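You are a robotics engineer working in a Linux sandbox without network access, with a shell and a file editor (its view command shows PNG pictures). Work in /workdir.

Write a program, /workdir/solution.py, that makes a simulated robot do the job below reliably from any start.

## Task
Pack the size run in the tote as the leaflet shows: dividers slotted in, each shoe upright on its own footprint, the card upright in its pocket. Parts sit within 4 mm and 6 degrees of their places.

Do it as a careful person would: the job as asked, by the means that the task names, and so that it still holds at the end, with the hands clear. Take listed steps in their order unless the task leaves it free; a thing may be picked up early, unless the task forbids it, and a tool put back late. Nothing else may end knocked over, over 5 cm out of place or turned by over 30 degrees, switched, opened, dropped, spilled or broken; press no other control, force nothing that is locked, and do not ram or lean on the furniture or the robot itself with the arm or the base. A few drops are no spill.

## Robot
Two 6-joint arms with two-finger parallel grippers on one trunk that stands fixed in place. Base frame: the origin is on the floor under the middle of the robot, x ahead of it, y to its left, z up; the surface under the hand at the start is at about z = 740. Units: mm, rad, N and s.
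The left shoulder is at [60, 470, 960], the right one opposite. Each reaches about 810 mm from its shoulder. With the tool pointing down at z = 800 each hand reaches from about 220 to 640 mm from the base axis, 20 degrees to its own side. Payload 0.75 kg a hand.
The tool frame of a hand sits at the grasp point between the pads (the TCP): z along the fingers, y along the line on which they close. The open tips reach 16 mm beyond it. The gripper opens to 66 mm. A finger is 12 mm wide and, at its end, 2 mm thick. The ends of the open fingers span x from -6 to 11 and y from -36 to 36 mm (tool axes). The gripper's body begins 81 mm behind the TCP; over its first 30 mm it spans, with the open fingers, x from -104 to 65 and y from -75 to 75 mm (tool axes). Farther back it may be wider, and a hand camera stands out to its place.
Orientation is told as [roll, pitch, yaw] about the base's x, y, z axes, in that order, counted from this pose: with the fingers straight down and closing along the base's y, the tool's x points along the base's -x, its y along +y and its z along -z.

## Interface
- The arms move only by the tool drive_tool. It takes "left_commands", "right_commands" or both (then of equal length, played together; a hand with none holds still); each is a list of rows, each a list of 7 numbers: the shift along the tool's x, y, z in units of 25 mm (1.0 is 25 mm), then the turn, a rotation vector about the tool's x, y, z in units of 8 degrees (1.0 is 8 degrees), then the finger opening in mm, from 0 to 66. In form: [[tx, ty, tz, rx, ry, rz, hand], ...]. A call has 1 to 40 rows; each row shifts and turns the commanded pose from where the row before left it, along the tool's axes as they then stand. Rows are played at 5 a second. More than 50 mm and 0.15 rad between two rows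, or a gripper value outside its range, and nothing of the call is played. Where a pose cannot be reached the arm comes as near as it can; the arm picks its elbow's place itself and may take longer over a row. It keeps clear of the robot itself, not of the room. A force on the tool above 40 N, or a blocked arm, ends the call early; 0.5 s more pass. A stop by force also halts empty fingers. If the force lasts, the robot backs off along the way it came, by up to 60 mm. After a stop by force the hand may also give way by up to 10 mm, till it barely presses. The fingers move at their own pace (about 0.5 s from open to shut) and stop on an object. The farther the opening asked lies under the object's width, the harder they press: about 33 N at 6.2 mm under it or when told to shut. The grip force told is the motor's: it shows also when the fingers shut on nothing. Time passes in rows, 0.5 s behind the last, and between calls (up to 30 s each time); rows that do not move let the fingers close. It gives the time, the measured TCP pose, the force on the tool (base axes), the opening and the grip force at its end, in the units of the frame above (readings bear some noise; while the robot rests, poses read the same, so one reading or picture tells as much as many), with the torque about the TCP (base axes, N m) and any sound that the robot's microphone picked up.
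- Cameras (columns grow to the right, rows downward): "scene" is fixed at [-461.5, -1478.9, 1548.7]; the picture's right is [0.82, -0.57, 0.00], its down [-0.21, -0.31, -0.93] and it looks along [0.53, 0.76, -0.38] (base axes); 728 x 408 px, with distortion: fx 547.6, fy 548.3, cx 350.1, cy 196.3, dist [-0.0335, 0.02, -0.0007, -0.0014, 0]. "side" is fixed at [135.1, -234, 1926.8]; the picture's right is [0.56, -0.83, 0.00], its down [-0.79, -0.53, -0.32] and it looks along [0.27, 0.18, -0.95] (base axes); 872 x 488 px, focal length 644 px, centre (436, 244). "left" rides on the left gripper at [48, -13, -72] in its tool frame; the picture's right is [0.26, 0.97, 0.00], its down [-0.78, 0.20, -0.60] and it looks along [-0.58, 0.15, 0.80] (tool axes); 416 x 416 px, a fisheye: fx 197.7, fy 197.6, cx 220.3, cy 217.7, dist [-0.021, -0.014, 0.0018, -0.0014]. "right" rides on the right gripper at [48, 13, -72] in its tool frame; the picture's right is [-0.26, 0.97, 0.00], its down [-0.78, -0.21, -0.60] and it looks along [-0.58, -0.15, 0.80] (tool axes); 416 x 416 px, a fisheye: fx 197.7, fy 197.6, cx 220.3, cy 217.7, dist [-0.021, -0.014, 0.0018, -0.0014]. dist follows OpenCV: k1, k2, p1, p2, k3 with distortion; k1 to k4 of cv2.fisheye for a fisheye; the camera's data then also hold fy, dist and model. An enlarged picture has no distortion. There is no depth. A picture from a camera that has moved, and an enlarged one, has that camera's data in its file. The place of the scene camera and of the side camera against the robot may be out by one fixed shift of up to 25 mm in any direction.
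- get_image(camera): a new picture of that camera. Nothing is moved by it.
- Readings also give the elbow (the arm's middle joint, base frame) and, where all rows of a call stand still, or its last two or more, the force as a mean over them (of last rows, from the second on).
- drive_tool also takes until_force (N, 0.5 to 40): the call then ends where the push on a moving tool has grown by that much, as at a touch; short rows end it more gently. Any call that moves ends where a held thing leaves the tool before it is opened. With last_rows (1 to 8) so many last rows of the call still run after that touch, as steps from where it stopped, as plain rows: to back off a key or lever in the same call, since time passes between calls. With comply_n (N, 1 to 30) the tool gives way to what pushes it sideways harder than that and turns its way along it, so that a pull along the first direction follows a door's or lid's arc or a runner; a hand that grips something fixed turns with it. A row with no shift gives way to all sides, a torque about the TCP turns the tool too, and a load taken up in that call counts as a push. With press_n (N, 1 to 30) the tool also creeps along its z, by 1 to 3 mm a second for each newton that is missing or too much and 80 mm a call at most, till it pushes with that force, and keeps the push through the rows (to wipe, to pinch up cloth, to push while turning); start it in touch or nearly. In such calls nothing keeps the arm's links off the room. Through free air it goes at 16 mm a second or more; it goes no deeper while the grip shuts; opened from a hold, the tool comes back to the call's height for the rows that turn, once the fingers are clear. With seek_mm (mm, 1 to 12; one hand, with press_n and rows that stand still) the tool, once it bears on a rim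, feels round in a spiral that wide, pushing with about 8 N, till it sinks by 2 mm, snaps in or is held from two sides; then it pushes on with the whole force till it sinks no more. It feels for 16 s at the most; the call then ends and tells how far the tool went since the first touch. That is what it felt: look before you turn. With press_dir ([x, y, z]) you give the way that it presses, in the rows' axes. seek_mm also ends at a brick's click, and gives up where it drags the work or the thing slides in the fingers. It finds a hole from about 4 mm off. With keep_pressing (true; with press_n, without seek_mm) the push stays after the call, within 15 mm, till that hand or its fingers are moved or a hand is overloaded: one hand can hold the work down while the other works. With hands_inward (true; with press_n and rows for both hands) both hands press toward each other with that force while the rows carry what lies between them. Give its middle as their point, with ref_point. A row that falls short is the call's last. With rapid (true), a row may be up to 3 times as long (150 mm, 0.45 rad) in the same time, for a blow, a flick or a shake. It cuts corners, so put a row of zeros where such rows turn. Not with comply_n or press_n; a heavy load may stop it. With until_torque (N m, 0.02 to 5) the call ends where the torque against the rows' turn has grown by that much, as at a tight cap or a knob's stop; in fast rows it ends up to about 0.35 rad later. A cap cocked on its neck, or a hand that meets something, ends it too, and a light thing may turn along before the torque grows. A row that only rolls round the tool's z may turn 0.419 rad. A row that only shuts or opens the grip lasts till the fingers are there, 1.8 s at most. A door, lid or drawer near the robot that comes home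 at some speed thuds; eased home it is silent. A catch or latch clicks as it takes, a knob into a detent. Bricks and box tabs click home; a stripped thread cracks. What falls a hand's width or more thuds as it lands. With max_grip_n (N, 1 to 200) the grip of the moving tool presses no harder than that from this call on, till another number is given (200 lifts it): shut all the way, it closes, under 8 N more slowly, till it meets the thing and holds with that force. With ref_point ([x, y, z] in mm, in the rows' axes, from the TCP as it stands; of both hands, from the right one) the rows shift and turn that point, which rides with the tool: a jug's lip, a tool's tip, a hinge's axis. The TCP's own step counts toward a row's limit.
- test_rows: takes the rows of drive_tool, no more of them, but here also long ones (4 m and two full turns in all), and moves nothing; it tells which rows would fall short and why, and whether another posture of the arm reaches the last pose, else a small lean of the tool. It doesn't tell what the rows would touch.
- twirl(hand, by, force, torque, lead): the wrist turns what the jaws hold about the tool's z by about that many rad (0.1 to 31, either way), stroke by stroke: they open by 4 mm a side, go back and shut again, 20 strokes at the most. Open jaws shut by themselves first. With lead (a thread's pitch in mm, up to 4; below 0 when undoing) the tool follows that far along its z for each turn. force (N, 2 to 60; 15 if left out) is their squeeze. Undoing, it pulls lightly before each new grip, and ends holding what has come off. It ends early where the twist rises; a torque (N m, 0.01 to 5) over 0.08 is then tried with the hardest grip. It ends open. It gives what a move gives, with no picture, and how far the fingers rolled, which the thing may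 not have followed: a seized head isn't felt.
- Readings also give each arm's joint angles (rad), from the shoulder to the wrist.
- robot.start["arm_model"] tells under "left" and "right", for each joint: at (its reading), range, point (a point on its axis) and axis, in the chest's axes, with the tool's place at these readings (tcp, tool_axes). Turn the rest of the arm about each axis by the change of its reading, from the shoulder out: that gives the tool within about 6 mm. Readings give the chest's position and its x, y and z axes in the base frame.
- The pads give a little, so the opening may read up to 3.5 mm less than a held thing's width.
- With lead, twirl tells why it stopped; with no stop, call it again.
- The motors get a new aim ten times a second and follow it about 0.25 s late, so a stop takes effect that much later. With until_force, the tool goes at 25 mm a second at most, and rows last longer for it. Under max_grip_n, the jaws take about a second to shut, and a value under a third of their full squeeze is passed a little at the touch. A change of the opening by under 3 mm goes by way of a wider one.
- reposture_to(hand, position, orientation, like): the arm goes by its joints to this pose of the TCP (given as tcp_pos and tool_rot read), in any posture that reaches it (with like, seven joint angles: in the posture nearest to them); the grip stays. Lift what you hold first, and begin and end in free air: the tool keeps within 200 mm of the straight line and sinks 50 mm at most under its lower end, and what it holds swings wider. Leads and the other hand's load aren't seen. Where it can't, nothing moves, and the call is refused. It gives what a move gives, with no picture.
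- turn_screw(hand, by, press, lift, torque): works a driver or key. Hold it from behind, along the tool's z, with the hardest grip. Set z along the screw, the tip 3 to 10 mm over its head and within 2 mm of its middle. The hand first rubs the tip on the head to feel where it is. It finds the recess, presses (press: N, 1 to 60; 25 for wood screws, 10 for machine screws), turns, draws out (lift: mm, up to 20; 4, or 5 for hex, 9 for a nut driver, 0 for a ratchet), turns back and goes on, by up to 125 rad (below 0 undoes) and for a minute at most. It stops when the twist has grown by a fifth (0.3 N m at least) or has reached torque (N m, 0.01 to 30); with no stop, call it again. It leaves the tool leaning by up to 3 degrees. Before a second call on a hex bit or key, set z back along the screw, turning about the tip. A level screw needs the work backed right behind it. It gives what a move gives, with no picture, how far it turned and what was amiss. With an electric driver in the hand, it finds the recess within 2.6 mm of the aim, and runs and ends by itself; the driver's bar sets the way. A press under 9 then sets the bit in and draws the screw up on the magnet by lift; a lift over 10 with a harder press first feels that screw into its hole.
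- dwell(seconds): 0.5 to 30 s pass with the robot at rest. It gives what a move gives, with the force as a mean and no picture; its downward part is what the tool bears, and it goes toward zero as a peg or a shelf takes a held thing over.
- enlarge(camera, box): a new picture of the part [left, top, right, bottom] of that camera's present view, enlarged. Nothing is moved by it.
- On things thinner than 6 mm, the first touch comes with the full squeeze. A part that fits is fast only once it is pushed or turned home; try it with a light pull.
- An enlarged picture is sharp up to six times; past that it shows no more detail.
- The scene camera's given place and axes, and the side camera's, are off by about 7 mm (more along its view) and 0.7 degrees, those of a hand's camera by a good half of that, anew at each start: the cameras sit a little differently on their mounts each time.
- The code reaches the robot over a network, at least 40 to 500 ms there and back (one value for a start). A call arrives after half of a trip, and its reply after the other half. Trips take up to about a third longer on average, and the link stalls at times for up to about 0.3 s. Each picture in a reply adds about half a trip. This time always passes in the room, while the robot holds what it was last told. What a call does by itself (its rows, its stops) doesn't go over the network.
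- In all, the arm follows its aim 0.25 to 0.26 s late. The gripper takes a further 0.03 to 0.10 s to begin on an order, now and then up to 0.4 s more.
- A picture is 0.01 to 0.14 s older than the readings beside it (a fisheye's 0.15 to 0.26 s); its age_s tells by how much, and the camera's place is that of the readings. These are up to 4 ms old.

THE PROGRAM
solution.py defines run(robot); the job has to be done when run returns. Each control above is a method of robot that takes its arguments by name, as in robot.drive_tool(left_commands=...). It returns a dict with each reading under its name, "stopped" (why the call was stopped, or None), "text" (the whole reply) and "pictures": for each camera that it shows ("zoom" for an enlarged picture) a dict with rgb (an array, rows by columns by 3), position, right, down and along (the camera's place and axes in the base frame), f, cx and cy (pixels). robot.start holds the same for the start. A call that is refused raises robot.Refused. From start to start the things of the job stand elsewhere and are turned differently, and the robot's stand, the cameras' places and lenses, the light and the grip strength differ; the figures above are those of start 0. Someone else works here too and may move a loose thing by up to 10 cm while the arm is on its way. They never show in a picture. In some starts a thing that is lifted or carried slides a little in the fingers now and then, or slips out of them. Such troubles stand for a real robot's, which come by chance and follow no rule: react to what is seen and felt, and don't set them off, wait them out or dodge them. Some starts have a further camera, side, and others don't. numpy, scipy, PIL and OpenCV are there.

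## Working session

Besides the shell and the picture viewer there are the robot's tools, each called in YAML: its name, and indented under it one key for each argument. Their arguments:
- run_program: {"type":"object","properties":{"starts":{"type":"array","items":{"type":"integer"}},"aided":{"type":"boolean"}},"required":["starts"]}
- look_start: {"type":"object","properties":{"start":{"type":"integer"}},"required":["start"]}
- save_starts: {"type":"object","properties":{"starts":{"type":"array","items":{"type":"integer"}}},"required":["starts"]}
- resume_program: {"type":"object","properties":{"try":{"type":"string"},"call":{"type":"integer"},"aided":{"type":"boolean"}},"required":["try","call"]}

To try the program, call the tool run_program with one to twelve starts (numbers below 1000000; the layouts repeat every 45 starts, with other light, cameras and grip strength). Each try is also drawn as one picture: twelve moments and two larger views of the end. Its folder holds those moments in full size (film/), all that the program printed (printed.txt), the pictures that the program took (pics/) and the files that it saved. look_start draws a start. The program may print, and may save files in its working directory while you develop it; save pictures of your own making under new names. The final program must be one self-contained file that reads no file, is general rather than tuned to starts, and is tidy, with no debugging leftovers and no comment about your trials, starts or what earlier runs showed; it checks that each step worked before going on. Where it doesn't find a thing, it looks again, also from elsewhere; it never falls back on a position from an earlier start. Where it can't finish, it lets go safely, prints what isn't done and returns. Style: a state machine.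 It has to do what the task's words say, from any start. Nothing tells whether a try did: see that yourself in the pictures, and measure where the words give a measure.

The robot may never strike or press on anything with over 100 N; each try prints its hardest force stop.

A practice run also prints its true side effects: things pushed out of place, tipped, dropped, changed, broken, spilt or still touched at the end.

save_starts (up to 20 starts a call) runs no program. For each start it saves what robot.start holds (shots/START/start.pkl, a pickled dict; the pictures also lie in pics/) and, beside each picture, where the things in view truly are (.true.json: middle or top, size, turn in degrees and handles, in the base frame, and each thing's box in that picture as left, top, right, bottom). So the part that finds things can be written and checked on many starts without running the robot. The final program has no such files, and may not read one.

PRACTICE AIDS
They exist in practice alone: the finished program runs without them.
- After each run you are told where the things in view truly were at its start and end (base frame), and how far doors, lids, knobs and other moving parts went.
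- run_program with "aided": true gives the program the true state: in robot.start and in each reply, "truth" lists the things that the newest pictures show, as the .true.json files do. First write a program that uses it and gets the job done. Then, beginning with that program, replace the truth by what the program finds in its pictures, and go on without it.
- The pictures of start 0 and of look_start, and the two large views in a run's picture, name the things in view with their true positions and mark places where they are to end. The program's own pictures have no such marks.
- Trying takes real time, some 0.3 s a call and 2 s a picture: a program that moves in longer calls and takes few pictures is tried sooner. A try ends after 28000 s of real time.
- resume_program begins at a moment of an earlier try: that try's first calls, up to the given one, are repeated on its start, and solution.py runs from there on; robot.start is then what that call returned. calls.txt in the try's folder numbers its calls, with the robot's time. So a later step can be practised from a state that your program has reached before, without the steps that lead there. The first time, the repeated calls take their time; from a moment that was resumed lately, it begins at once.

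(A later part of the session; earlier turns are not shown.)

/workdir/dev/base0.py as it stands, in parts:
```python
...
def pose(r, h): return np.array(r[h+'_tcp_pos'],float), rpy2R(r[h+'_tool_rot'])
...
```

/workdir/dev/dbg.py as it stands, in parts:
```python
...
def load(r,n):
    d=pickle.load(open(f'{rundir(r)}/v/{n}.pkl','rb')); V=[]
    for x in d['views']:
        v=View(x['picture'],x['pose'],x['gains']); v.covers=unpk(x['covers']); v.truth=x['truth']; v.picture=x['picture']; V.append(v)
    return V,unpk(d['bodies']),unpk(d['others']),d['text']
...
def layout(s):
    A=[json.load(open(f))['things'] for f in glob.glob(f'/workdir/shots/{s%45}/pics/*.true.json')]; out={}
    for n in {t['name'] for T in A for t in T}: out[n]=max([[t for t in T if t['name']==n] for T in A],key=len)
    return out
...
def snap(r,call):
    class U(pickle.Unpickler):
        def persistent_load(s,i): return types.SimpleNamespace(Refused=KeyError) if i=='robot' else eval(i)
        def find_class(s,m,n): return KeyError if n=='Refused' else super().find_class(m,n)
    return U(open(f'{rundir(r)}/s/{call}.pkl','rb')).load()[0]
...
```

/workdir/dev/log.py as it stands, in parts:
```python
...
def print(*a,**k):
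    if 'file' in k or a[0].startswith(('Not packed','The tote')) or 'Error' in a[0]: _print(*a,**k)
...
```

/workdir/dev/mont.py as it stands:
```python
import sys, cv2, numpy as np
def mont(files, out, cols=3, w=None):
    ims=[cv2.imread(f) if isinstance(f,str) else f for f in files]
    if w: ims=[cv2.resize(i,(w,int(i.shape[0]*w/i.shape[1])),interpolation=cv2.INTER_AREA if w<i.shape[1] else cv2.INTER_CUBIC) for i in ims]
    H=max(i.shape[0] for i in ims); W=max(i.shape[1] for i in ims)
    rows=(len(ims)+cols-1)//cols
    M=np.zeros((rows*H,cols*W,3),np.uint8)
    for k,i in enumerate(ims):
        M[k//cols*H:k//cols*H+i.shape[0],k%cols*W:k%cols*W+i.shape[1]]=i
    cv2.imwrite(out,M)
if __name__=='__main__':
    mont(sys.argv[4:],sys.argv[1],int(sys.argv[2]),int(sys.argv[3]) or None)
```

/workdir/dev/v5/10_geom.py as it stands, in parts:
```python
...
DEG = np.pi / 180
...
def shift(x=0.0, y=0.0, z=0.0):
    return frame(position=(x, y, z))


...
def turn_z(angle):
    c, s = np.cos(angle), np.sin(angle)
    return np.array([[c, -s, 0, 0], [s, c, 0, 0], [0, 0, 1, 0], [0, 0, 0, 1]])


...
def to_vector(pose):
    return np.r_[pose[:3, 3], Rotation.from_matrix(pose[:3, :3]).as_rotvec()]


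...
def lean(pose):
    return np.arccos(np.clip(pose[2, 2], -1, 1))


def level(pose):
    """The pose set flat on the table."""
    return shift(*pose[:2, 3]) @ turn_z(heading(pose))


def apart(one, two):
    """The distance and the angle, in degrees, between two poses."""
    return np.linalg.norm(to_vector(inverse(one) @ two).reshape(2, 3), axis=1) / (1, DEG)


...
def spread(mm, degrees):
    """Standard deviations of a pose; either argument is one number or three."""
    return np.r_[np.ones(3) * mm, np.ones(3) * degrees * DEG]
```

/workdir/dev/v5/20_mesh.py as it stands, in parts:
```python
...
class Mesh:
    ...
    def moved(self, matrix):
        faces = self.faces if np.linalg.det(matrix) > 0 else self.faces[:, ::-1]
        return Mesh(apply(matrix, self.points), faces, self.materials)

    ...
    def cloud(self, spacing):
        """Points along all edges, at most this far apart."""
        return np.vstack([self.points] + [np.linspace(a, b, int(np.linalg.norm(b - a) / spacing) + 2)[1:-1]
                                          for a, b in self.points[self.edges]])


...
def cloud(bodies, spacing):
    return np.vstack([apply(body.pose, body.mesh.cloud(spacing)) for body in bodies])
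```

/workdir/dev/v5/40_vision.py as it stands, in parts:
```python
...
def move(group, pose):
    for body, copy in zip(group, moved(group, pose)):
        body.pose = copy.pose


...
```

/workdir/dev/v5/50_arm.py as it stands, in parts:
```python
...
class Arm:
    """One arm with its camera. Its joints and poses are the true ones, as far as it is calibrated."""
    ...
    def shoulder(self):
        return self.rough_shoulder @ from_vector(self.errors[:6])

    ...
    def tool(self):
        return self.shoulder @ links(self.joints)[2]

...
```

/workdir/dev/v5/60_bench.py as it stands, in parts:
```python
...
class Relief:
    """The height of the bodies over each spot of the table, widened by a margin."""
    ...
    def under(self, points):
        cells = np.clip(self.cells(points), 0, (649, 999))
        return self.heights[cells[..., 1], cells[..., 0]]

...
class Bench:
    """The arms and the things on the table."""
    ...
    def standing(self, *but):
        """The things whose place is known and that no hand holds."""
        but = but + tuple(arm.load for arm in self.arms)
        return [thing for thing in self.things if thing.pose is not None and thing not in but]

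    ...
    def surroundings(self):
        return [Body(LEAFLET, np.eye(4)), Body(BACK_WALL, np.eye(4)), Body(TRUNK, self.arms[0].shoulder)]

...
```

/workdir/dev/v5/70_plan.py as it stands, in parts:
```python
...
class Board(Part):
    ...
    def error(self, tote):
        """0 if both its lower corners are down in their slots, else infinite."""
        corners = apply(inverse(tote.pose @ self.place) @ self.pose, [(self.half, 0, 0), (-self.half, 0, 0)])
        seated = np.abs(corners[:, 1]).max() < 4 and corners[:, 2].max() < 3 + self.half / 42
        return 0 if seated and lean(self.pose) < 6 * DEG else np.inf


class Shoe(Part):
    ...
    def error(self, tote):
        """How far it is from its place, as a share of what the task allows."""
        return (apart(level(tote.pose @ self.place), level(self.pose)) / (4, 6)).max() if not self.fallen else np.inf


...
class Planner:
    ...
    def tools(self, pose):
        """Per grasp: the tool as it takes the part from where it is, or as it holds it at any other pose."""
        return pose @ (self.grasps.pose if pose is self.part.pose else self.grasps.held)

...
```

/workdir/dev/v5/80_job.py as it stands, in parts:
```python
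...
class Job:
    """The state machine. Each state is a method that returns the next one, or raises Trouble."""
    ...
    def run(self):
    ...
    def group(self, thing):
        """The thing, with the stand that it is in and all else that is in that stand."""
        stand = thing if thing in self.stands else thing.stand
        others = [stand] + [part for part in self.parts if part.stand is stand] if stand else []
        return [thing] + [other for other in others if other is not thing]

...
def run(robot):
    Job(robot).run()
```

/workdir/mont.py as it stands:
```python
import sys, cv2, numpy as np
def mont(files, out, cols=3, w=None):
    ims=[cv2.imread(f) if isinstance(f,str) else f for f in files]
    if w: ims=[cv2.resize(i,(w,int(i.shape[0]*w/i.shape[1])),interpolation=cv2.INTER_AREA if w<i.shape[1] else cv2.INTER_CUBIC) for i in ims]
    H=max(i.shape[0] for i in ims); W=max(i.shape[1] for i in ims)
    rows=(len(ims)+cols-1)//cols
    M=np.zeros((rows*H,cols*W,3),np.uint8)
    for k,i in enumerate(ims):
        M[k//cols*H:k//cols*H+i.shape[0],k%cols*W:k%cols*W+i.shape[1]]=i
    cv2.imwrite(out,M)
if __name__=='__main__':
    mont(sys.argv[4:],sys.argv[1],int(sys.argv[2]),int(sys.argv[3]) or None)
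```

```bash
cd /workdir/dev; cat dbg.py; cat log.py; cat t27.py; cat ../shots/3/pics/*scene*.true.json | head -60; ls ../shots/3/pics; cat src/35_shoe.py | head -70
```

```text
import sys,glob,pickle,time,os
sys.path.insert(0,'/workdir/dev')
for _f in sorted(glob.glob('/workdir/dev/src/*.py')): exec(compile(open(_f).read(),_f,'exec'))
from mont import mont
np.set_printoptions(precision=2,suppress=True,linewidth=200)
PAL=np.array([[255,120,190],[255,220,0],[0,200,90],[255,0,0],[140,80,20],[70,90,200],[255,200,255],[0,0,0],[255,255,255],[230,230,180],[170,160,130],[90,90,90]],np.uint8)
def picpose(p): return frame(Rotation.from_matrix(np.array([p['right'],p['down'],p['along']]).T).as_matrix(),p['position'])
def overlay(view,bodies,others=(),k=2,reach=2,gamma=.8):
    im=cv2.resize((255*np.clip(view.rgb[...,::-1]/255,0,1)**gamma).astype(np.uint8),None,fx=k,fy=k,interpolation=cv2.INTER_CUBIC)
    for b in bodies:
        P,A,M,M2=view.outline(b,list(bodies)+[o for o in others if not any(o is x for x in bodies)])
        if not len(P): continue
        off,found=view.find_borders(P,A,M,M2,reach*max(1,round(view.f/200)))
        for uv,o,f in zip(view.pixels(P),off,found):
            cv2.circle(im,tuple(np.rint(((uv+.5)*k-.5)*16).astype(int)),18,(0,0,255) if not f else (0,255,0) if abs(o)<.8*max(1,view.f/200)**.5 else (255,255,0),-1,cv2.LINE_AA,4)
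    return im
def labels(view,k=2): return cv2.resize(PAL[view.shares.argmax(2)][...,::-1],None,fx=k,fy=k,interpolation=cv2.INTER_NEAREST)
def floor_gains(pic,pose,tote):
    v=View(pic,pose,[1,1,1]); P,A,M,M2=v.outline(tote,[]); off,found=v.find_borders(P,A,M,M2,3); k=found&(M<4)
    t=np.median(tint(v.colours((unit(P)+A*4/v.f)[None])[0])[k],0); d=np.exp((TINTS[BLUE]-t)*1.06); return np.array([d[0],1,d[1]])
def LOG(*a,**k):
    if a[0]=="find": print("   ",a[1],[f[0] for f in a[3]],*a[4:])
    else: print(*a)
def rundir(r): return sorted(glob.glob(f'/workdir/runs/*{r}'))[-1] if isinstance(r,str) else sorted(glob.glob(f'/workdir/runs/*_start{r}'))[-1]
def unpk(l): return [Body(eval(n),p) for n,p in l if n]
def load(r,n):
    d=pickle.load(open(f'{rundir(r)}/v/{n}.pkl','rb')); V=[]
    for x in d['views']:
        v=View(x['picture'],x['pose'],x['gains']); v.covers=unpk(x['covers']); v.truth=x['truth']; v.picture=x['picture']; V.append(v)
    return V,unpk(d['bodies']),unpk(d['others']),d['text']
def grid(ims,cols,w=None,out='/workdir/tmp/a.png'):
    w=w or ims[0].shape[1]; ims=[cv2.resize(i,(w,w),interpolation=cv2.INTER_AREA) for i in ims]; ims+=[ims[0]*0]*(-len(ims)%cols)
    cv2.imwrite(out,np.vstack([np.hstack(ims[i:i+cols]) for i in range(0,len(ims),cols)]))
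import json
def layout(s):
    A=[json.load(open(f))['things'] for f in glob.glob(f'/workdir/shots/{s%45}/pics/*.true.json')]; out={}
    for n in {t['name'] for T in A for t in T}: out[n]=max([[t for t in T if t['name']==n] for T in A],key=len)
    return out
import types
def snap(r,call):
    class U(pickle.Unpickler):
        def persistent_load(s,i): return types.SimpleNamespace(Refused=KeyError) if i=='robot' else eval(i)
        def find_class(s,m,n): return KeyError if n=='Refused' else super().find_class(m,n)
    return U(open(f'{rundir(r)}/s/{call}.pkl','rb')).load()[0]
exec('def DESCRIBE'+open('/workdir/dev/log.py').read().split('def DESCRIBE')[1].split('def TRUE')[0])
def fresh(r,c):
    old=snap(r,c); rob=types.SimpleNamespace(start=pickle.load(open('/workdir/shots/0/start.pkl','rb')),Refused=KeyError); job=Job(rob)
    for a,b in zip(job.bench.things,old.bench.things):
        a.pose=b.pose; a.packed=getattr(b,'packed',0)
        if getattr(b,'stand',0) is None: a.stand=None
    for a,b in zip(job.bench.arms,old.bench.arms): a.errors,a.rough_shoulder,a.readings=b.errors,b.rough_shoulder,b.readings
    return job


# ---- development logging (not part of the final program)
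import pickle, time, os, sys, traceback
np.set_printoptions(precision=2, suppress=True, linewidth=220)
_print=print
def print(*a,**k):
    if 'file' in k or a[0].startswith(('Not packed','The tote')) or 'Error' in a[0]: _print(*a,**k)
_T0=time.time(); _N=[0]; _ST={'t':0,'calls':0,'truth':None}
_VI=View.__init__
def _vi(self,picture,pose,gains):
    _VI(self,picture,pose,gains); self.picture=picture; self.truth=_ST['truth']
View.__init__=_vi
def _meshname(m):
    for k,v in globals().items():
        if v is m: return k
    for i,v in enumerate(globals().get('SHOES',[])):
        if v is m: return f'SHOES[{i}]'
def _pk(bs): return [(_meshname(b.mesh),np.array(b.pose)) for b in bs]
def LOG(*a,view=None,views=(),bodies=(),others=()):
    tag=''
    views=[view] if view is not None else list(views)
    if views:
        os.makedirs('v',exist_ok=True); tag=f'[v{_N[0]}]'
        pickle.dump(dict(text=' '.join(map(str,a)),views=[dict(picture=v.picture,pose=v.pose,gains=v.gains,covers=_pk(v.covers),truth=v.truth) for v in views],bodies=_pk(bodies),others=_pk(others)),open(f'v/{_N[0]}.pkl','wb')); _N[0]+=1
    with open('log.txt','a') as f: print(f"{_ST['calls']} {_ST['t']:.0f}s",*a,tag,file=f)
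class KeyboardError(BaseException): pass
class _Spy:
    def __init__(s,r): s.r=r; s.start=r.start; s.Refused=r.Refused; _ST['truth']=r.start.get('truth')
    def __getattr__(s,n):
        def f(**k):
            if os.path.exists('/workdir/dev/STOP') or os.path.exists('STOP'): raise KeyboardError('stop')
            t=time.time(); r=getattr(s.r,n)(**k); _ST['calls']+=1; _ST['t']=r.get('t',_ST['t']); _ST['truth']=r.get('truth'); _ST['sim']=_ST.get('sim',0)+time.time()-t
            if r.get('truth'):
                with open('truth.pkl','ab') as g: pickle.dump((_ST['calls'],_ST['t'],n,r['truth']),g)
            extra=[l for l in r['text'].split('\n') if l and not l.startswith(('t:','left_','right_','chest','left joints','right joints','stops so far'))]
            if n not in('get_image','enlarge') and extra: LOG('   !',' | '.join(extra)[:260])
            return r
        return f
_run=run
def run(robot):
    try: _run(_Spy(robot))
    finally: LOG('END real',round(time.time()-_T0),'sim',round(_ST.get('sim',0)),'cpu',round(time.process_time()))
def DESCRIBE(leg):
    g=leg.grasp.pose@inverse(FINGERTIPS); z=g[:3,2]
    return f"[{leg.arm.side} at {g[:3,3].round()} pitch {np.arctan2(z[0],-z[2])/DEG:.0f} roll {np.arcsin(z[1])/DEG:.0f} flip {int(g[1,1]<0)} w {leg.grasp.width:.0f}/{leg.grasp.span:.0f}/{leg.opening:.0f} -> {leg.goal[:3,3].round()} {Rotation.from_matrix(leg.goal[:3,:3]).as_euler('ZYX',True).round()} {DESCRIBE(leg.taker) if leg.taker else ''}]"
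def TRUE(job,part,pose):
    T=_ST['truth']
    if not T: return ''
    for t in T:
        if 'tote' in t['name']: _ST['o']=np.array([t['centre'][0]+3.5,t['centre'][1],740])
    if 'o' not in _ST: return ''
    P=part.mesh.points; c=apply(pose,[0,0,P[:,2].max()/2 if isinstance(part,Board) else 37.5*P[:,2].max()/76.3])
    C=[t for t in T if t['name'].endswith(part.name.split()[-1])]
    if not C: return 'true?'
    t=min(C,key=lambda t:np.linalg.norm(t['centre']-_ST['o']-c))
    return f"est {c.round(1)} {heading(pose)/DEG:.1f} {lean(pose)/DEG:.1f} true {t['centre']-_ST['o']} {t['yaw']+90*('shoe' in t['name'])} {t['tilt']}"
class _P(pickle.Pickler):
    def persistent_id(s,o):
        if isinstance(o,_Spy): return 'robot'
        if isinstance(o,Mesh): return _meshname(o)
        if isinstance(o,type) and o.__name__ in globals() and globals()[o.__name__] is o and o.__module__==Job.__module__: return o.__name__
def SAVE(job):
    os.makedirs('s',exist_ok=True)
    with open(f"s/{_ST['calls']}.pkl",'wb') as f: _P(f).dump((job,_ST.get('o')))
def run(robot):
    spy=_Spy(robot)
    try:
        if robot.start.get('t',1)>0:
            name,call=[l.split() for l in open('/workdir/dev/resume.txt') if l.split()[0].split('_')[1]==os.getcwd().split('_')[-1]][0]
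            class U(pickle.Unpickler):
                def persistent_load(s,i): return spy if i=='robot' else eval(i)
            job,o=U(open(f'/workdir/runs/{name}/s/{call}.pkl','rb')).load(); _ST['calls']=int(call)
            if o is not None: _ST['o']=o
            Job.begin=lambda s:s.plan
            import types
            new=Job(types.SimpleNamespace(start=pickle.load(open('/workdir/shots/0/start.pkl','rb')),Refused=KeyError))
            for a,b in zip(job.parts+job.bench.arms+[job,job.bench],new.parts+new.bench.arms+[new,new.bench]):
                for k,v in vars(b).items():
                    if 'grasps' in k or k=='failures' or not hasattr(a,k): setattr(a,k,v)
            job.run()
        else: _run(spy)
    except (Exception,KeyboardError): LOG(traceback.format_exc()); print(traceback.format_exc()[-500:])
    finally: LOG('END real',round(time.time()-_T0),'sim',round(_ST.get('sim',0)),'cpu',round(time.process_time()))
from dbg import *
def why(b,arm,j):
    relief=Relief(b.standing()+b.surroundings(),10); p=cloud(arm.limbs(j,OPEN)[:4]+arm.carried(j),15); k=(p[:,2]-relief.under(p)).argmin()
    return j,bool(arm.allows(j)),p[:,2].min().round(),relief.clearance(p).round(),p[k].round()
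job=snap('022_start2',677); b=job.bench; leg=next_leg(b,job.waiting); arm=leg.arm; part=leg.part
lift=CRUISE+4-apply(part.pose@leg.grasp,hand_cloud(OPEN))[:,2].min(); g=arm.nearest(shift(z=lift+45)@part.pose@leg.grasp)
for j in np.linspace(arm.joints,g,5): print(*why(b,arm,j))
print(arm.nearest(part.pose@leg.grasp),arm.errors[6:12])
job=snap('022_start7',645); b=job.bench; leg=next_leg(b,job.waiting); print(DESCRIBE(leg))
{"time_s": 0.0, "things": [{"name": "brown divider", "centre": [569.0, 266.0, 776.0], "size": [341.0, 3.0, 60.0], "yaw": 2.0, "tilt": 0, "foot_top_z": [746.0, 806.0], "box": [259, 200, 387, 257]}, {"name": "brown divider", "centre": [568.0, 302.0, 776.0], "size": [341.0, 3.0, 60.0], "yaw": 2.0, "tilt": 0, "foot_top_z": [746.0, 806.0], "box": [250, 206, 381, 265]}, {"name": "brown divider", "centre": [567.0, 338.0, 776.0], "size": [341.0, 3.0, 60.0], "yaw": 2.0, "tilt": 0, "foot_top_z": [746.0, 806.0], "box": [240, 212, 373, 274]}, {"name": "white divider", "centre": [566.0, 374.0, 776.0], "size": [319.0, 3.0, 60.0], "yaw": 2.0, "tilt": 0, "foot_top_z": [746.0, 806.0], "box": [234, 220, 360, 281]}, {"name": "pink shoe", "centre": [369.0, -285.0, 771.0], "size": [54.0, 135.0, 62.0], "yaw": -100.0, "tilt": 0, "foot_top_z": [740.0, 802.0], "box": [456, 153, 500, 179]}, {"name": "pink shoe", "centre": [582.0, -173.0, 771.0], "size": [54.0, 135.0, 62.0], "yaw": -85.0, "tilt": 0, "foot_top_z": [740.0, 802.0], "box": [389, 152, 419, 162]}, {"name": "yellow shoe", "centre": [507.0, 519.0, 773.0], "size": [58.0, 144.0, 67.0], "yaw": 4.0, "tilt": 0, "foot_top_z": [740.0, 807.0], "box": [248, 262, 300, 329]}, {"name": "yellow shoe", "centre": [607.0, -426.0, 773.0], "size": [58.0, 144.0, 67.0], "yaw": -66.0, "tilt": 0, "foot_top_z": [740.0, 807.0], "box": [400, 126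, 444, 147]}, {"name": "green shoe", "centre": [371.0, -186.0, 775.0], "size": [61.0, 153.0, 71.0], "yaw": -92.0, "tilt": 0, "foot_top_z": [740.0, 811.0], "box": [448, 162, 494, 193]}, {"name": "green shoe", "centre": [561.0, -270.0, 775.0], "size": [61.0, 153.0, 71.0], "yaw": 95.0, "tilt": 0, "foot_top_z": [740.0, 811.0], "box": [392, 138, 441, 167]}, {"name": "red shoe", "centre": [426.0, -485.0, 778.0], "size": [65.0, 163.0, 75.0], "yaw": -133.0, "tilt": 0, "foot_top_z": [740.0, 815.0], "box": [463, 127, 496, 156]}, {"name": "red shoe", "centre": [658.0, 532.0, 777.0], "size": [65.0, 163.0, 75.0], "yaw": 66.0, "tilt": 0, "foot_top_z": [740.0, 815.0], "box": [191, 241, 241, 308]}, {"name": "size run card", "centre": [344.0, 329.0, 776.0], "size": [74.0, 2.0, 60.0], "yaw": -103.0, "tilt": 2, "foot_top_z": [746.0, 806.0], "box": [384, 248, 408, 288]}, {"name": "shoe strap", "centre": [379.0, -186.0, 793.0], "handles": [[377.0, -159.0, 777.0]], "moves": "turns", "axis": [1.0, -0.03, 0.0], "pivot": [374.0, -212.0, 774.0], "now": -0.0, "shut_open": [0.0, 110.0], "box": [458, 162, 468, 173]}, {"name": "grooved tote", "centre": [492.0, 50.0, 776.0], "size": [329.0, 358.0, 72.0], "yaw": -90.0, "tilt": 0, "foot_top_z": [740.0, 812.0], "box": [297, 151, 476, 257]}, {"name": "shoe strap", "centre": [376.0, -286.0, 786.0], "handles": [[378.0, -262.0, 773.0]], "moves": "turns", "axis": [0.99, -0.17, 0.0], "pivot": [369.0, -309.0, 770.0], "now": -0.0, "shut_open": [0.0, 110.0], "box": [470, 154, 479, 164]}]}000_left.json
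000_left.png
000_left.true.json
000_right.json
000_right.png
000_right.true.json
000_scene.json
000_scene.png
000_scene.true.json
000_side.json
000_side.png
000_side.true.json
# The largest left shoe, toe along x, about the middle of its bounding box. Each ring runs from heel
# to toe as (x, half width, z); the rings go from the tread up to the collar and down to the insole.
SHOE_RINGS = np.array([
    [(-69.0, 0.0, 3.5), (-63.9, 18.3, 3.1), (-45.7, 26.2, 2.8), (-21.5, 25.3, 2.3),
     (10.0, 28.5, 2.5), (41.0, 32.9, 2.7), (70.4, 23.9, 5.6), (80.0, 0.0, 7.2)],
    [(-70.4, 0.0, 9.7), (-65.4, 19.0, 7.8), (-46.6, 27.0, 8.6), (-22.1, 26.2, 8.2),
     (10.3, 29.4, 6.8), (41.2, 33.5, 6.0), (71.7, 24.1, 8.9), (82.1, 0.0, 10.9)],
    [(-68.1, 0.0, 21.6), (-63.0, 17.4, 20.0), (-45.6, 24.7, 18.8), (-22.1, 24.0, 17.4),
     (10.2, 27.1, 14.9), (41.1, 30.7, 12.9), (69.9, 22.0, 15.8), (80.2, 0.0, 19.5)],
    [(-68.0, 0.0, 37.2), (-62.3, 17.5, 35.0), (-45.1, 24.4, 30.1), (-21.9, 24.0, 21.4),
     (10.2, 27.7, 27.6), (40.0, 29.9, 27.3), (66.6, 19.6, 27.9), (74.8, 0.0, 27.9)],
    [(-68.0, 0.0, 48.7), (-62.6, 16.2, 48.3), (-45.6, 24.2, 42.0), (-21.7, 24.5, 38.3),
     (7.2, 26.4, 45.1), (33.2, 26.9, 40.5), (52.3, 15.1, 38.6), (57.3, 0.0, 39.3)],
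    [(-67.6, 0.0, 56.1), (-61.8, 16.1, 55.0), (-45.5, 24.5, 47.7), (-22.7, 24.1, 47.4),
     (0.6, 24.1, 55.8), (16.5, 18.4, 54.0), (27.3, 9.7, 51.2), (30.7, 0.0, 52.4)],
    [(-66.7, 0.0, 61.8), (-60.5, 16.2, 60.6), (-44.6, 23.3, 51.8), (-23.2, 23.8, 54.1),
     (-9.7, 20.1, 63.5), (0.3, 13.5, 65.9), (4.1, 7.4, 67.6), (5.4, 0.0, 67.8)],
    [(-66.3, 0.0, 65.3), (-59.9, 16.2, 63.5), (-44.3, 23.1, 55.9), (-22.4, 23.7, 58.2),
     (-8.4, 19.0, 66.6), (-1.5, 12.2, 70.3), (0.1, 7.0, 71.5), (1.7, 0.0, 71.9)],
    [(-63.9, 0.0, 67.7), (-57.8, 14.6, 65.7), (-42.0, 21.0, 57.8), (-23.5, 20.4, 61.1),
     (-9.7, 17.3, 69.3), (-5.5, 11.8, 73.8), (-3.9, 7.0, 75.7), (-3.2, 0.0, 76.3)],
    [(-59.2, 0.0, 64.8), (-54.2, 12.6, 63.4), (-41.9, 16.6, 55.6), (-22.7, 17.0, 58.8),
     (-13.1, 14.1, 67.1), (-8.3, 11.4, 72.0), (-6.7, 5.6, 72.7), (-6.3, 0.0, 72.6)],
    [(-62.0, 0.0, 16.0), (-56.5, 13.0, 16.0), (-44.1, 18.4, 16.0), (-19.9, 18.4, 15.0),
     (-0.1, 22.2, 14.0), (9.9, 19.9, 13.9), (14.9, 10.0, 14.0), (16.0, 0.0, 14.0)]])
# How far the rings' middle line lies to the left: at the sole, and at the collar.
SHOE_SWEEP = np.array([(-0.6, -0.1, 0.0, 0.7, 0.9, -0.1, -1.3, -2.5),
                       (0.0, -0.1, -0.2, -0.2, -0.3, -0.3, 0.3, -0.6)])
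STRAP = np.array([
    [(1.4, -29.2, 35.4), (14.1, -28.4, 34.5)], [(0.3, -29.4, 51.9), (14.6, -28.7, 48.9)],
    [(2.2, -24.0, 63.8), (16.4, -22.8, 59.0)], [(3.5, -11.4, 71.2), (17.5, -10.8, 66.1)],
    [(3.8, 0.6, 73.0), (18.2, 0.5, 67.8)], [(4.0, 12.6, 70.9), (17.9, 11.8, 65.3)],
    [(2.2, 24.5, 62.5), (16.2, 23.0, 57.9)], [(1.1, 30.4, 50.8), (14.7, 29.4, 48.4)],
    [(1.8, 31.1, 35.3), (14.0, 30.7, 34.6)]])
HEEL_LOOP = np.array([
    (-68.2, 42.5), (-67.5, 53.2), (-79.5, 63.2), (-80.5, 69.6), (-76.1, 74.9), (-69.7, 73.9), (-66.0, 65.7)])
SHOE_SCALES = (0.832, 0.888, 0.944, 1.0)


def shoe_mesh(colour):
    trim = colour if colour in (PINK, GREEN) else BLACK
    collar = CREAM if colour == YELLOW else WHITE

    def paint(ring, place):
        place = min(place, 27 - place)
        if ring < 2:
            return WHITE
        if 6 <= ring <= 8 and place < 8:
            return collar
        if ring == 10 or (ring == 2 and place < 6):
            return trim
        return VAGUE if ring == 9 else colour

    middle = np.linspace(*SHOE_SWEEP, 5)[[0, 0, 0, 0, 1, 3, 4, 4, 4, 4, 4], :, None] * (0, 1, 0)
    around = np.hstack([middle + SHOE_RINGS * (1, -1, 1), (middle + SHOE_RINGS)[:, -2::-1]])
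    body = loft(CubicSpline(np.arange(15), around, axis=1, bc_type="periodic")(np.arange(28) / 2), paint)
    lining = (STRAP - (0, 0, 35)) * (1, 0.92, 0.93) + (0, 0, 35)
    return (body + loft(np.hstack([STRAP, lining[:, ::-1]]), colour)
            + loft([np.insert(HEEL_LOOP, 1, y, axis=1) for y in (-4.3, 4.3)], colour))


SHOES = [shoe_mesh(colour).moved(np.diag([scale, scale * side, scale, 1]))
         for colour, scale in enumerate(SHOE_SCALES) for side in (1, -1)]
```

save_starts:
  starts: [20,21,22,23,24,25,26,27,28,29,30,31,32,33,34,35,36,37,38,39]

```text
shots/20: start.pkl, pics/000_scene.true.json, pics/000_right.true.json, pics/000_left.true.json, pics/000_side.true.json
shots/21: start.pkl, pics/000_scene.true.json, pics/000_right.true.json, pics/000_left.true.json, pics/000_side.true.json
shots/22: start.pkl, pics/000_scene.true.json, pics/000_right.true.json, pics/000_left.true.json, pics/000_side.true.json
shots/23: start.pkl, pics/000_scene.true.json, pics/000_right.true.json, pics/000_left.true.json, pics/000_side.true.json
shots/24: start.pkl, pics/000_scene.true.json, pics/000_right.true.json, pics/000_left.true.json, pics/000_side.true.json
shots/25: start.pkl, pics/000_scene.true.json, pics/000_right.true.json, pics/000_left.true.json, pics/000_side.true.json
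shots/26: start.pkl, pics/000_scene.true.json, pics/000_right.true.json, pics/000_left.true.json, pics/000_side.true.json
shots/27: start.pkl, pics/000_scene.true.json, pics/000_right.true.json, pics/000_left.true.json, pics/000_side.true.json
shots/28: start.pkl, pics/000_scene.true.json, pics/000_right.true.json, pics/000_left.true.json, pics/000_side.true.json
shots/29: start.pkl, pics/000_scene.true.json, pics/000_right.true.json, pics/000_left.true.json, pics/000_side.true.json
shots/30: start.pkl, pics/000_scene.true.json, pics/000_right.true.json, pics/000_left.true.json, pics/000_side.true.json
shots/31: start.pkl, pics/000_scene.true.json, pics/000_right.true.json, pics/000_left.true.json, pics/000_side.true.json
shots/32: start.pkl, pics/000_scene.true.json, pics/000_right.true.json, pics/000_left.true.json, pics/000_side.true.json
shots/33: start.pkl, pics/000_scene.true.json, pics/000_right.true.json, pics/000_left.true.json, pics/000_side.true.json
shots/34: start.pkl, pics/000_scene.true.json, pics/000_right.true.json, pics/000_left.true.json, pics/000_side.true.json
shots/35: start.pkl, pics/000_scene.true.json, pics/000_right.true.json, pics/000_left.true.json, pics/000_side.true.json
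shots/36: start.pkl, pics/000_scene.true.json, pics/000_right.true.json, pics/000_left.true.json, pics/000_side.true.json
shots/37: start.pkl, pics/000_scene.true.json, pics/000_right.true.json, pics/000_left.true.json, pics/000_side.true.json
shots/38: start.pkl, pics/000_scene.true.json, pics/000_right.true.json, pics/000_left.true.json, pics/000_side.true.json
shots/39: start.pkl, pics/000_scene.true.json, pics/000_right.true.json, pics/000_left.true.json, pics/000_side.true.json
```

save_starts:
  starts: [40,41,42,43]

```text
shots/40: start.pkl, pics/000_scene.true.json, pics/000_right.true.json, pics/000_left.true.json, pics/000_side.true.json
shots/41: start.pkl, pics/000_scene.true.json, pics/000_right.true.json, pics/000_left.true.json, pics/000_side.true.json
shots/42: start.pkl, pics/000_scene.true.json, pics/000_right.true.json, pics/000_left.true.json, pics/000_side.true.json
shots/43: start.pkl, pics/000_scene.true.json, pics/000_right.true.json, pics/000_left.true.json, pics/000_side.true.json
```

```bash
cd /workdir/dev; cat t22.py; for f in ../runs/03[23]*/log.txt; do grep "misses left" $f | tail -1 | cut -d[ -f2; done; python3 - <<'E'
from dbg import *
for s in range(44):
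    L=layout(s); print(s,{k.split()[0][:3]+k.split()[-1][:2]:len(v) for k,v in sorted(L.items()) if 'strap' not in k and len(v)!={'brown divider':3}.get(k,2 if 'shoe' in k else 1)}, [n for n in ('grooved tote','size run card','white divider','red shoe','pink shoe','green shoe','yellow shoe') if n not in L],end=';')
E
```

```text
# offline: plan all shoes on the true layouts
from dbg import *
import types
exec(open('/workdir/dev/log.py').read().split('def DESCRIBE')[1].split('def TRUE')[0].join(['def DESCRIBE','']))
OUT=[]
def LOG(*a,**k): OUT.append(' '.join(map(str,a)).strip())
import dbg; dbg.LOG=LOG
def make(s):
    st=pickle.load(open(f'/workdir/shots/{s}/start.pkl','rb'))
    job=Job(types.SimpleNamespace(start=st,Refused=KeyError)); Y=layout(s)
    o=np.array(Y['grooved tote'][0]['centre'] if 'grooved tote' in Y else {1:(441,0,0)}.get(s,(441,-50,0)))+(3.5,0,0); o[2]=740
    for a in job.bench.arms: a.rough_shoulder=shift(*-o)@a.told_shoulder
    T=sum([Y.get(n,[]) for n in ('pink shoe','yellow shoe','green shoe','red shoe')],[])
    if len(T)<8: return None
    for sh,t in zip(job.shoes,T): sh.pose=shift(*(t['centre']-o)[:2])@turn_z((t['yaw']+90)*DEG)
    for p in job.parts[:4]: p.pose,p.packed,p.stand=p.place,True,None
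    for b,k in zip(job.stands,('white divider','size run card')):
        t=[v[-1] for n,v in Y.items() if k in n and 'leaflet' not in n][0]; b.pose=shift(*(t['centre']-o)[:2])@turn_z(t['yaw']*DEG)@shift(0,-54*('white' in k))
    return job
if __name__=='__main__':
  for s in map(int,sys.argv[1:]):
    job=make(s)
    if not job: continue
    t0=time.time(); n=0; print('start',s)
    while len(job.waiting)>1 and n<25:
        OUT.clear(); n+=1
        try: leg=next_leg(job.bench,job.waiting)
        except Trouble as e: print('  ',e); break
        leg.part.pose=leg.goal.copy(); leg.part.pose[2,3]=min(4,leg.goal[2,3]); leg.part.packed=apart(leg.part.pose,leg.part.place)[0]<3
        if not leg.part.packed or not OUT[-1].startswith('cost') or float(OUT[-1].split()[1])>4.5: print('  ',leg.part.name,DESCRIBE(leg),OUT[-1])
    print('  legs',n,round(time.time()-t0),'s')
 8.11 -3.84 -1.31 -0.25  0.4   1.    0.09 -0.13 -0.38 -1.48  1.56  1.02 -0.12 -4.28  5.32 -0.12  0.21  0.23] 
-11.28  16.33   1.44   0.03  -0.18  -1.31  -0.12   0.16   0.08   1.28  -2.19  -1.41  -0.98  -1.27   3.07   0.04   0.    -0.08] 
16.54  9.38 -0.87 -0.28  0.38  1.5   0.14 -0.31 -0.37 -3.48  1.53  1.4   0.97  5.62 -0.15 -0.07 -0.14 -0.03] 
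31.08 17.64 -1.72 -0.17  0.17 -1.26 -0.11 -0.25  0.02 -2.49  1.07 -1.48  2.49  2.28  3.73  0.33 -0.1  -0.21] 
-29.08  -5.93  -0.37   0.05   0.01   1.44   0.13   0.09  -0.07   1.31  -1.77   1.56  -2.03   1.1    1.84   0.47   0.03   0.16] 
-21.44 -10.04   0.57   0.15  -0.15   0.49   0.04   0.22   0.02   1.92  -0.86   0.61   0.3   -0.67   2.69   0.25  -0.09  -0.03] 
-19.83 -12.51  -1.17  -0.07   0.33   0.33   0.03  -0.29  -0.     1.62  -0.41   0.67   1.61   2.1   -0.72   0.09   0.55   0.43] 
17.05 13.25 -0.4  -0.16 -0.07 -1.03 -0.09  0.17  0.01 -0.64  0.16 -1.23 -1.6  -0.5  -2.56 -0.42 -0.36 -0.33] 
-16.07 -20.38  -0.81  -0.04  -0.06   3.31   0.3   -0.06  -0.04  -1.14   1.11   3.36   0.8   -0.49   9.58   0.44   0.19   0.36] 
-17.93 -29.5   -0.1   -0.15  -0.03   3.65   0.33   0.31  -0.07   0.27   0.59   3.69  -3.71  -0.78  -2.24   0.34  -0.34   0.05] 
48.48 44.28 -0.3  -0.35  0.14 -1.18 -0.11 -0.03 -0.07 -5.64  0.19 -1.45  0.86 -0.07  2.39 -0.1  -0.2  -0.26] 
-9.83  0.48 -0.49 -0.11  0.17  0.64  0.06 -0.11  0.12 -0.03 -0.55  0.73 -1.1   0.49  2.8  -0.18  0.28  0.27] 
-30.58  -6.79   0.98   0.03   0.09   1.57   0.14   0.11  -0.07   1.38  -1.8    1.66  -1.89   0.53   2.93   0.48   0.01   0.15] 
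16.2  12.68 -0.79 -0.13 -0.09 -1.08 -0.1   0.05  0.09 -0.62  0.17 -1.3  -1.58 -0.12 -2.48 -0.42 -0.35 -0.33] 
12.19 29.42  1.38  0.09  0.04 -4.94 -0.44 -0.01  0.19  2.23 -1.48 -4.97 -0.33 -0.79  5.19 -0.1   0.36 -0.06] 
-25.39 -24.54  -0.21  -0.11  -0.17   2.68   0.24   0.23   0.1    0.7   -0.3    2.96   0.64   0.78  -4.22   0.12   0.1    0.27] 
-30.4  -20.53  -0.08  -0.05   0.24   3.55   0.32  -0.22  -0.09  -0.35   0.18   3.8    4.58  -0.28   7.77   0.01  -0.04   0.16] 
10.34  8.68  0.22 -0.2  -0.35  2.53  0.23  0.25  0.33 -4.32 -0.3   2.55  0.   -2.22 -6.81 -0.34 -0.16  0.05] 
-16.86   4.99   0.84   0.07   0.32  -0.41  -0.04   0.04  -0.32   1.72  -2.    -0.26  -1.62  -3.43   0.18   0.28  -0.01  -0.  ] 
19.64 16.76  0.04 -0.36  0.29  1.34  0.12  0.03 -0.47 -3.52  1.45  1.11 -2.7   3.16  1.9  -0.37 -0.44 -0.22] 
0 {} [];1 {} ['grooved tote'];2 {} [];3 {} [];4 {} [];5 {} [];6 {} ['grooved tote'];7 {} [];8 {} [];9 {} [];10 {} ['grooved tote'];11 {} [];12 {} ['grooved tote'];13 {} [];14 {} [];15 {} [];16 {} [];17 {} [];18 {} [];19 {} [];20 {} ['grooved tote'];21 {} [];22 {} ['grooved tote'];23 {} [];24 {} [];25 {} ['grooved tote'];26 {} [];27 {} [];28 {} [];29 {} [];30 {} [];31 {} [];32 {} [];33 {} [];34 {} [];35 {} [];36 {} [];37 {} ['grooved tote'];38 {} ['grooved tote'];39 {} [];40 {} ['grooved tote'];41 {} [];42 {} ['grooved tote'];43 {} [];
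```

```bash
cd /workdir/dev; python3 - <<'E'
from dbg import *
for s in (1,6,10,12,20,22,25):
    ds=[d for k in (s,s+45,s+90,s+900) for d in sorted(glob.glob(f'/workdir/runs/*_start{k}')) if glob.glob(d+'/s/*.pkl')]
    for d in ds[::-1]:
        try:
            c=os.path.basename(sorted(glob.glob(d+'/s/*.pkl'))[0])[:-4]
            j=snap(os.path.basename(d),c); print(s,d,(60,0,960)-sum(a.shoulder[:3,3] for a in j.bench.arms)/2); break
        except Exception as e: print(d,e)
print({s:layout(s)['grooved tote'][0]['centre'][:2] for s in range(44) if 'grooved tote' in layout(s)})
E=[]
for d in sorted(glob.glob('/workdir/runs/03[123]_start*')):
    c=os.path.basename(sorted(glob.glob(d+'/s/*.pkl'))[0])[:-4]
    j=snap(os.path.basename(d),c); o=(60,0,960)-sum(a.shoulder[:3,3] for a in j.bench.arms)/2; o[2]=740
    E.append([(shift(*o)@a.shoulder,a.errors) for a in j.bench.arms])
pickle.dump(E,open('errs.pkl','wb'))
print(np.std([[e[1][6:12]/DEG for e in x] for x in E],0)); print(np.std([[to_vector(e[0])/spread(1,1) for e in x] for x in E],0),np.mean([[to_vector(e[0])/spread(1,1) for e in x] for x in E],0))
print(pickle.load(open('/workdir/shots/0/start.pkl','rb'))['arm_model']['left'])
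E
```

```text
1 /workdir/runs/022_start1 [443.22   2.27 741.16]
6 /workdir/runs/031_start906 [447.07 -50.7  739.96]
10 /workdir/runs/027_start55 [ 445.59 -149.17  739.48]
12 /workdir/runs/028_start57 [494.92   0.55 740.22]
20 /workdir/runs/032_start20 [ 440.19 -100.74  740.89]
22 /workdir/runs/033_start67 [542.26 -52.04 740.2 ]
25 /workdir/runs/032_start25 [497.08 -49.41 739.16]
{0: [491.0, -50.0], 2: [441.0, -100.0], 3: [492.0, 50.0], 4: [441.0, -50.0], 5: [441.0, -50.0], 7: [491.0, -100.0], 8: [491.0, -50.0], 9: [441.0, -100.0], 11: [541.0, -50.0], 13: [391.0, -150.0], 14: [391.0, -100.0], 15: [491.0, -100.0], 16: [491.0, -150.0], 17: [491.0, -100.0], 18: [441.0, -150.0], 19: [491.0, -100.0], 21: [491.0, -150.0], 23: [441.0, -150.0], 24: [391.0, -150.0], 26: [491.0, -100.0], 27: [391.0, -50.0], 28: [391.0, -100.0], 29: [441.0, -100.0], 30: [491.0, -100.0], 31: [491.0, -50.0], 32: [491.0, -50.0], 33: [391.0, -100.0], 34: [391.0, 50.0], 35: [441.0, 0.0], 36: [391.0, 0.0], 39: [441.0, -50.0], 41: [391.0, 50.0], 43: [441.0, -100.0]}
[[0.18 0.25 0.3  2.14 1.11 2.12]
 [0.17 0.3  0.25 1.47 1.73 1.99]]
[[3.62 1.04 0.82 0.16 0.27 0.69]
 [3.62 1.04 0.83 0.11 0.29 0.49]] [[  58.95  470.22  959.99   -0.06    0.06    0.1 ]
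 [  61.05 -470.22  959.92   -0.      0.     -0.07]]
{'at': [0.38345, -0.03421, 0.0, 1.50849, 0.00175, 1.68285, 0.38101], 'range': [[-3.05433, 3.05433], [-1.81514, 1.22173], [0.0, 0.0], [0.03491, 3.10669], [-3.05433, 3.05433], [-1.8326, 2.19911], [-3.05433, 3.05433]], 'point': [[60.0, 470.0, -48.0], [60.0, 470.0, 0.0], [60.0, 470.0, 0.0], [105.7, 451.6, 301.9], [290.3, 377.1, 321.1], [382.6, 339.9, 330.8], [381.0, 340.3, 226.0]], 'axis': [[0.0, 0.0, -1.0], [0.3741, 0.9274, 0.0], [0.0, 0.0, 0.0], [0.3741, 0.9274, 0.0], [-0.9231, 0.3723, -0.0964], [0.3742, 0.9273, -0.0017], [0.015, -0.0042, 0.9999]], 'slides': [False, False, False, False, False, False, False], 'tcp': [379.7, 340.7, 131.1], 'tool_axes': [[-0.9999, 0.0018, 0.0142], [0.0019, 1.0, 0.0042], [-0.0142, 0.0042, -0.9999]]}
```

```bash
cd /workdir/dev; cat > dry.py <<'E'
# dry run of the state machine without pictures: finds planning and routing dead ends.  dry.py MODE SEED0 N starts...
from dbg import *
import dbg, io, contextlib as cl
OUT=[]
dbg.LOG=lambda *a,**k: OUT.append(' '.join(map(str,a)).strip()) if a[0].strip() in('plan 0','TROUBLE','ahead','righting','cost','clear') else None
dbg.SAVE=lambda j:None; dbg.TRUE=lambda *a:''
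import traceback; dbg.traceback=traceback
TOTES={1:(441,0),6:(441,-50),10:(441,-150),12:(491,0),20:(441,-100),22:(541,-50),25:(491,-50),37:(541,50),38:(541,-50),40:(541,50),42:(491,0)}
ERRS=pickle.load(open('/workdir/dev/errs.pkl','rb')); ST=pickle.load(open('/workdir/shots/0/start.pkl','rb'))
def follow(s,path,opening=None,pace=40,rest=0):
    s.opening=s.opening if opening is None else opening
    s.gap=s.opening if s.opening else getattr(s,'_w',0)
    for j in path:
        over=np.abs(j-np.clip(j,*s.limits)).max()
        if over>0.08: OUT.append(f'WARN joint limit {s.side} {j}'); break
    if len(path): s.readings=path[-1]-s.errors[6:12]
Arm.follow=follow
_slide=Arm.slide
def slide(s,*tools,**k):
    _slide(s,*tools,**k); d=apart(s.tool,tools[-1])[0]
    if d>2 and tools[-1][2,3]<100: OUT.append(f'WARN short {s.side} {d:.0f} at {tools[-1][:3,3]}')
Arm.slide=slide
_seize=Arm.seize
def seize(s,part,pose,grasp): s._w=grasp.width; _seize(s,part,pose,grasp)
Arm.seize=seize
Arm.look=lambda s,p=None: types.SimpleNamespace(pose=s.tool@s.mount)
Arm.take_command=lambda s:None
Bench.tie=Bench.follow_tote=lambda *a:None
Job.refit=lambda *a:np.zeros(2); Job.review=lambda *a:True; Job.measure_load=lambda *a:np.zeros(2)
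Job.measure_placed=lambda s,p,v:p.error(s.bench.tote)
Job.calibrate=lambda s:(setattr(s,'calibrated',True),s.plan)[1]
def forget(s,t):
    if t in s.shoes and t.fallen and lean(t.pose)<1: t.pose=level(t.pose)
Job.forget=forget; Job.survey=lambda s:s.plan; Job.inspect=lambda s:s.finish
def shove(job,thing,rng):
    g=job.group(thing); rel=Relief(job.bench.standing(*g)+job.bench.surroundings(),4)
    for _ in range(200):
        a=rng.uniform(0,7); p=shift(*rng.uniform(30,100)*np.array([np.cos(a),np.sin(a)]))@thing.pose@turn_z(rng.uniform(-.4,.4))
        P=cloud(moved(g,p),5)
        if not rel.under(P).any() and P[:,0].min()>-235 and P[:,0].max()<290 and np.abs(P[:,1]).max()<660: move(g,p); return
def make(s,seed,mode=''):
    rng=np.random.default_rng([s,seed]); job=Job(types.SimpleNamespace(start=ST,Refused=KeyError)); Y=layout(s)
    o=np.r_[TOTES.get(s) or Y['grooved tote'][0]['centre'][:2],740]+(3.5,0,0)
    for a,(sh,e) in zip(job.bench.arms,ERRS[rng.integers(len(ERRS))]): a.errors=np.r_[np.zeros(6),e[6:]]; a.rough_shoulder=shift(*-o)@sh; a.force=np.zeros(3)
    T=sum([Y[n][::rng.choice([1,-1])] for n in ('pink shoe','yellow shoe','green shoe','red shoe')],[])
    for sh,t in zip(job.shoes,T): sh.pose=shift(*(t['centre']-o)[:2])@turn_z((t['yaw']+90)*DEG)
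    for b,k in zip(job.stands,('white divider','size run card')):
        t=Y[k][0]; b.pose=shift(*(t['centre']-o)[:2])@turn_z(t['yaw']*DEG)@shift(0,-54*('white' in k))
    for p in job.parts:
        if p.stand: p.pose=p.stand.pose@p.slot
    if 's' in mode:
        for i in rng.choice(8,3,replace=False): shove(job,job.shoes[i],rng)
    if 'c' in mode: shove(job,job.stands[1],rng)
    if 'r' in mode: shove(job,job.stands[0],rng)
    if 'b' in mode:
        job.parts=job.dividers+[job.card]
    if 'd' in mode:
        for p in job.dividers: p.pose,p.packed,p.stand=p.place,True,None
    return job
def dry(s,seed,mode,verbose=False):
    job=make(s,seed,mode); OUT.clear(); t=time.time(); f=io.StringIO()
    with cl.redirect_stdout(f): job.run()
    bad=[o for o in OUT if o.startswith(('TROUBLE','WARN'))]
    if verbose: print('\n'.join(OUT))
    print(s,seed,'legs',sum(o.startswith('plan 0') for o in OUT),f'{time.time()-t:.0f}s','' if not job.waiting else 'FAIL',{b[:90]:bad.count(b) for b in bad[:30]} or '',flush=True)
    return job
if __name__=='__main__':
    mode,s0,n=sys.argv[1],int(sys.argv[2]),int(sys.argv[3])
    for s in map(int,sys.argv[4:]):
        for seed in range(s0,s0+n): dry(s,seed,mode,'v' in mode)
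E
export OMP_NUM_THREADS=1 OPENBLAS_NUM_THREADS=1; timeout 500 python3 dry.py v 0 1 40 | cut -c1-200 & timeout 500 python3 dry.py b 0 6 41 34 | cut -c1-200; wait
```

```text
41 0 legs 5 1s  
41 1 legs 5 1s  
41 2 legs 5 1s  
41 3 legs 5 1s  
41 4 legs 5 1s  
41 5 legs 5 1s  
34 0 legs 5 2s  
34 1 legs 4 2s FAIL {'TROUBLE there is no way to move the card': 12}
34 2 legs 5 1s  
34 3 legs 5 1s  
34 4 legs 5 1s  
34 5 legs 5 1s  
plan 0 right divider [left at [-45.   0.  42.] pitch 40 roll 0 flip 1 w 3/3/24 -> [  0. -81.   4.] [0. 0. 0.] ]
plan 0 middle divider [left at [-14.   0.  42.] pitch 30 roll 0 flip 1 w 3/3/24 -> [0. 0. 4.] [0. 0. 0.] ]
plan 0 left divider [left at [-14.   0.  42.] pitch 10 roll 0 flip 1 w 3/3/24 -> [ 0. 81.  4.] [0. 0. 0.] ]
plan 0 cross divider [left at [-26.   0.  44.] pitch 30 roll 0 flip 1 w 3/3/24 -> [0. 0. 4.] [-90.   0.   0.] ]
ahead left green shoe inf 15.1
plan 0 left green shoe [right at [-19.   0.  46.] pitch -15 roll 0 flip 0 w 45/45/66 -> [   0. -575.    0.] [0. 0. 0.] ]
ahead left green shoe inf 11.3
plan 0 left green shoe [right at [-19.   0.  46.] pitch 20 roll 0 flip 0 w 45/45/66 -> [-86. -40.   4.] [0. 0. 0.] ]
ahead right pink shoe 12.1 13.8
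ahead left yellow shoe inf inf
ahead left green shoe inf 7.7
plan 0 left green shoe [left at [-19.   0.  46.] pitch 20 roll 0 flip 0 w 45/45/53 -> [  0. 575.   0.] [30.  0.  0.] ]
ahead right green shoe 12.4 12.5
ahead left red shoe 14.2 16.7
ahead right red shoe 17.0 16.0
plan 0 right red shoe [left at [-20.   0.  49.] pitch 15 roll 4 flip 0 w 48/48/66 -> [-86. -40.   4.] [0. 0. 0.] ]
ahead right pink shoe 12.1 13.8
ahead left yellow shoe inf inf
ahead right green shoe 12.4 15.7
ahead left red shoe 14.8 17.3
ahead right red shoe inf 10.8
plan 0 right red shoe [right at [-20.   0.  49.] pitch 25 roll 0 flip 0 w 48/48/56 -> [  90. -575.    0.] [30.  0.  0.] ]
ahead right green shoe 12.4 12.5
ahead left red shoe 14.2 16.7
TROUBLE there is no way to move the left pink shoe
ahead right green shoe 12.4 12.5
ahead left red shoe 14.2 16.7
TROUBLE there is no way to move the left pink shoe
ahead right green shoe 12.4 12.5
ahead left red shoe 14.2 16.7
TROUBLE there is no way to move the left pink shoe
ahead right green shoe 12.4 12.5
ahead left red shoe 14.2 16.7
TROUBLE there is no way to move the left pink shoe
ahead right green shoe 12.4 12.5
ahead left red shoe 14.2 16.7
TROUBLE there is no way to move the left pink shoe
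ahead right green shoe 12.4 12.5
ahead left red shoe 14.2 16.7
TROUBLE there is no way to move the left pink shoe
ahead right green shoe 12.4 12.5
ahead left red shoe 14.2 16.7
TROUBLE there is no way to move the left pink shoe
ahead right green shoe 12.4 12.5
ahead left red shoe 14.2 16.7
TROUBLE there is no way to move the left pink shoe
ahead right green shoe 12.4 12.5
ahead left red shoe 14.2 16.7
TROUBLE there is no way to move the left pink shoe
ahead right green shoe 12.4 12.5
ahead left red shoe 14.2 16.7
TROUBLE there is no way to move the left pink shoe
40 0 legs 9 146s FAIL {'TROUBLE there is no way to move the left pink shoe': 10}
```

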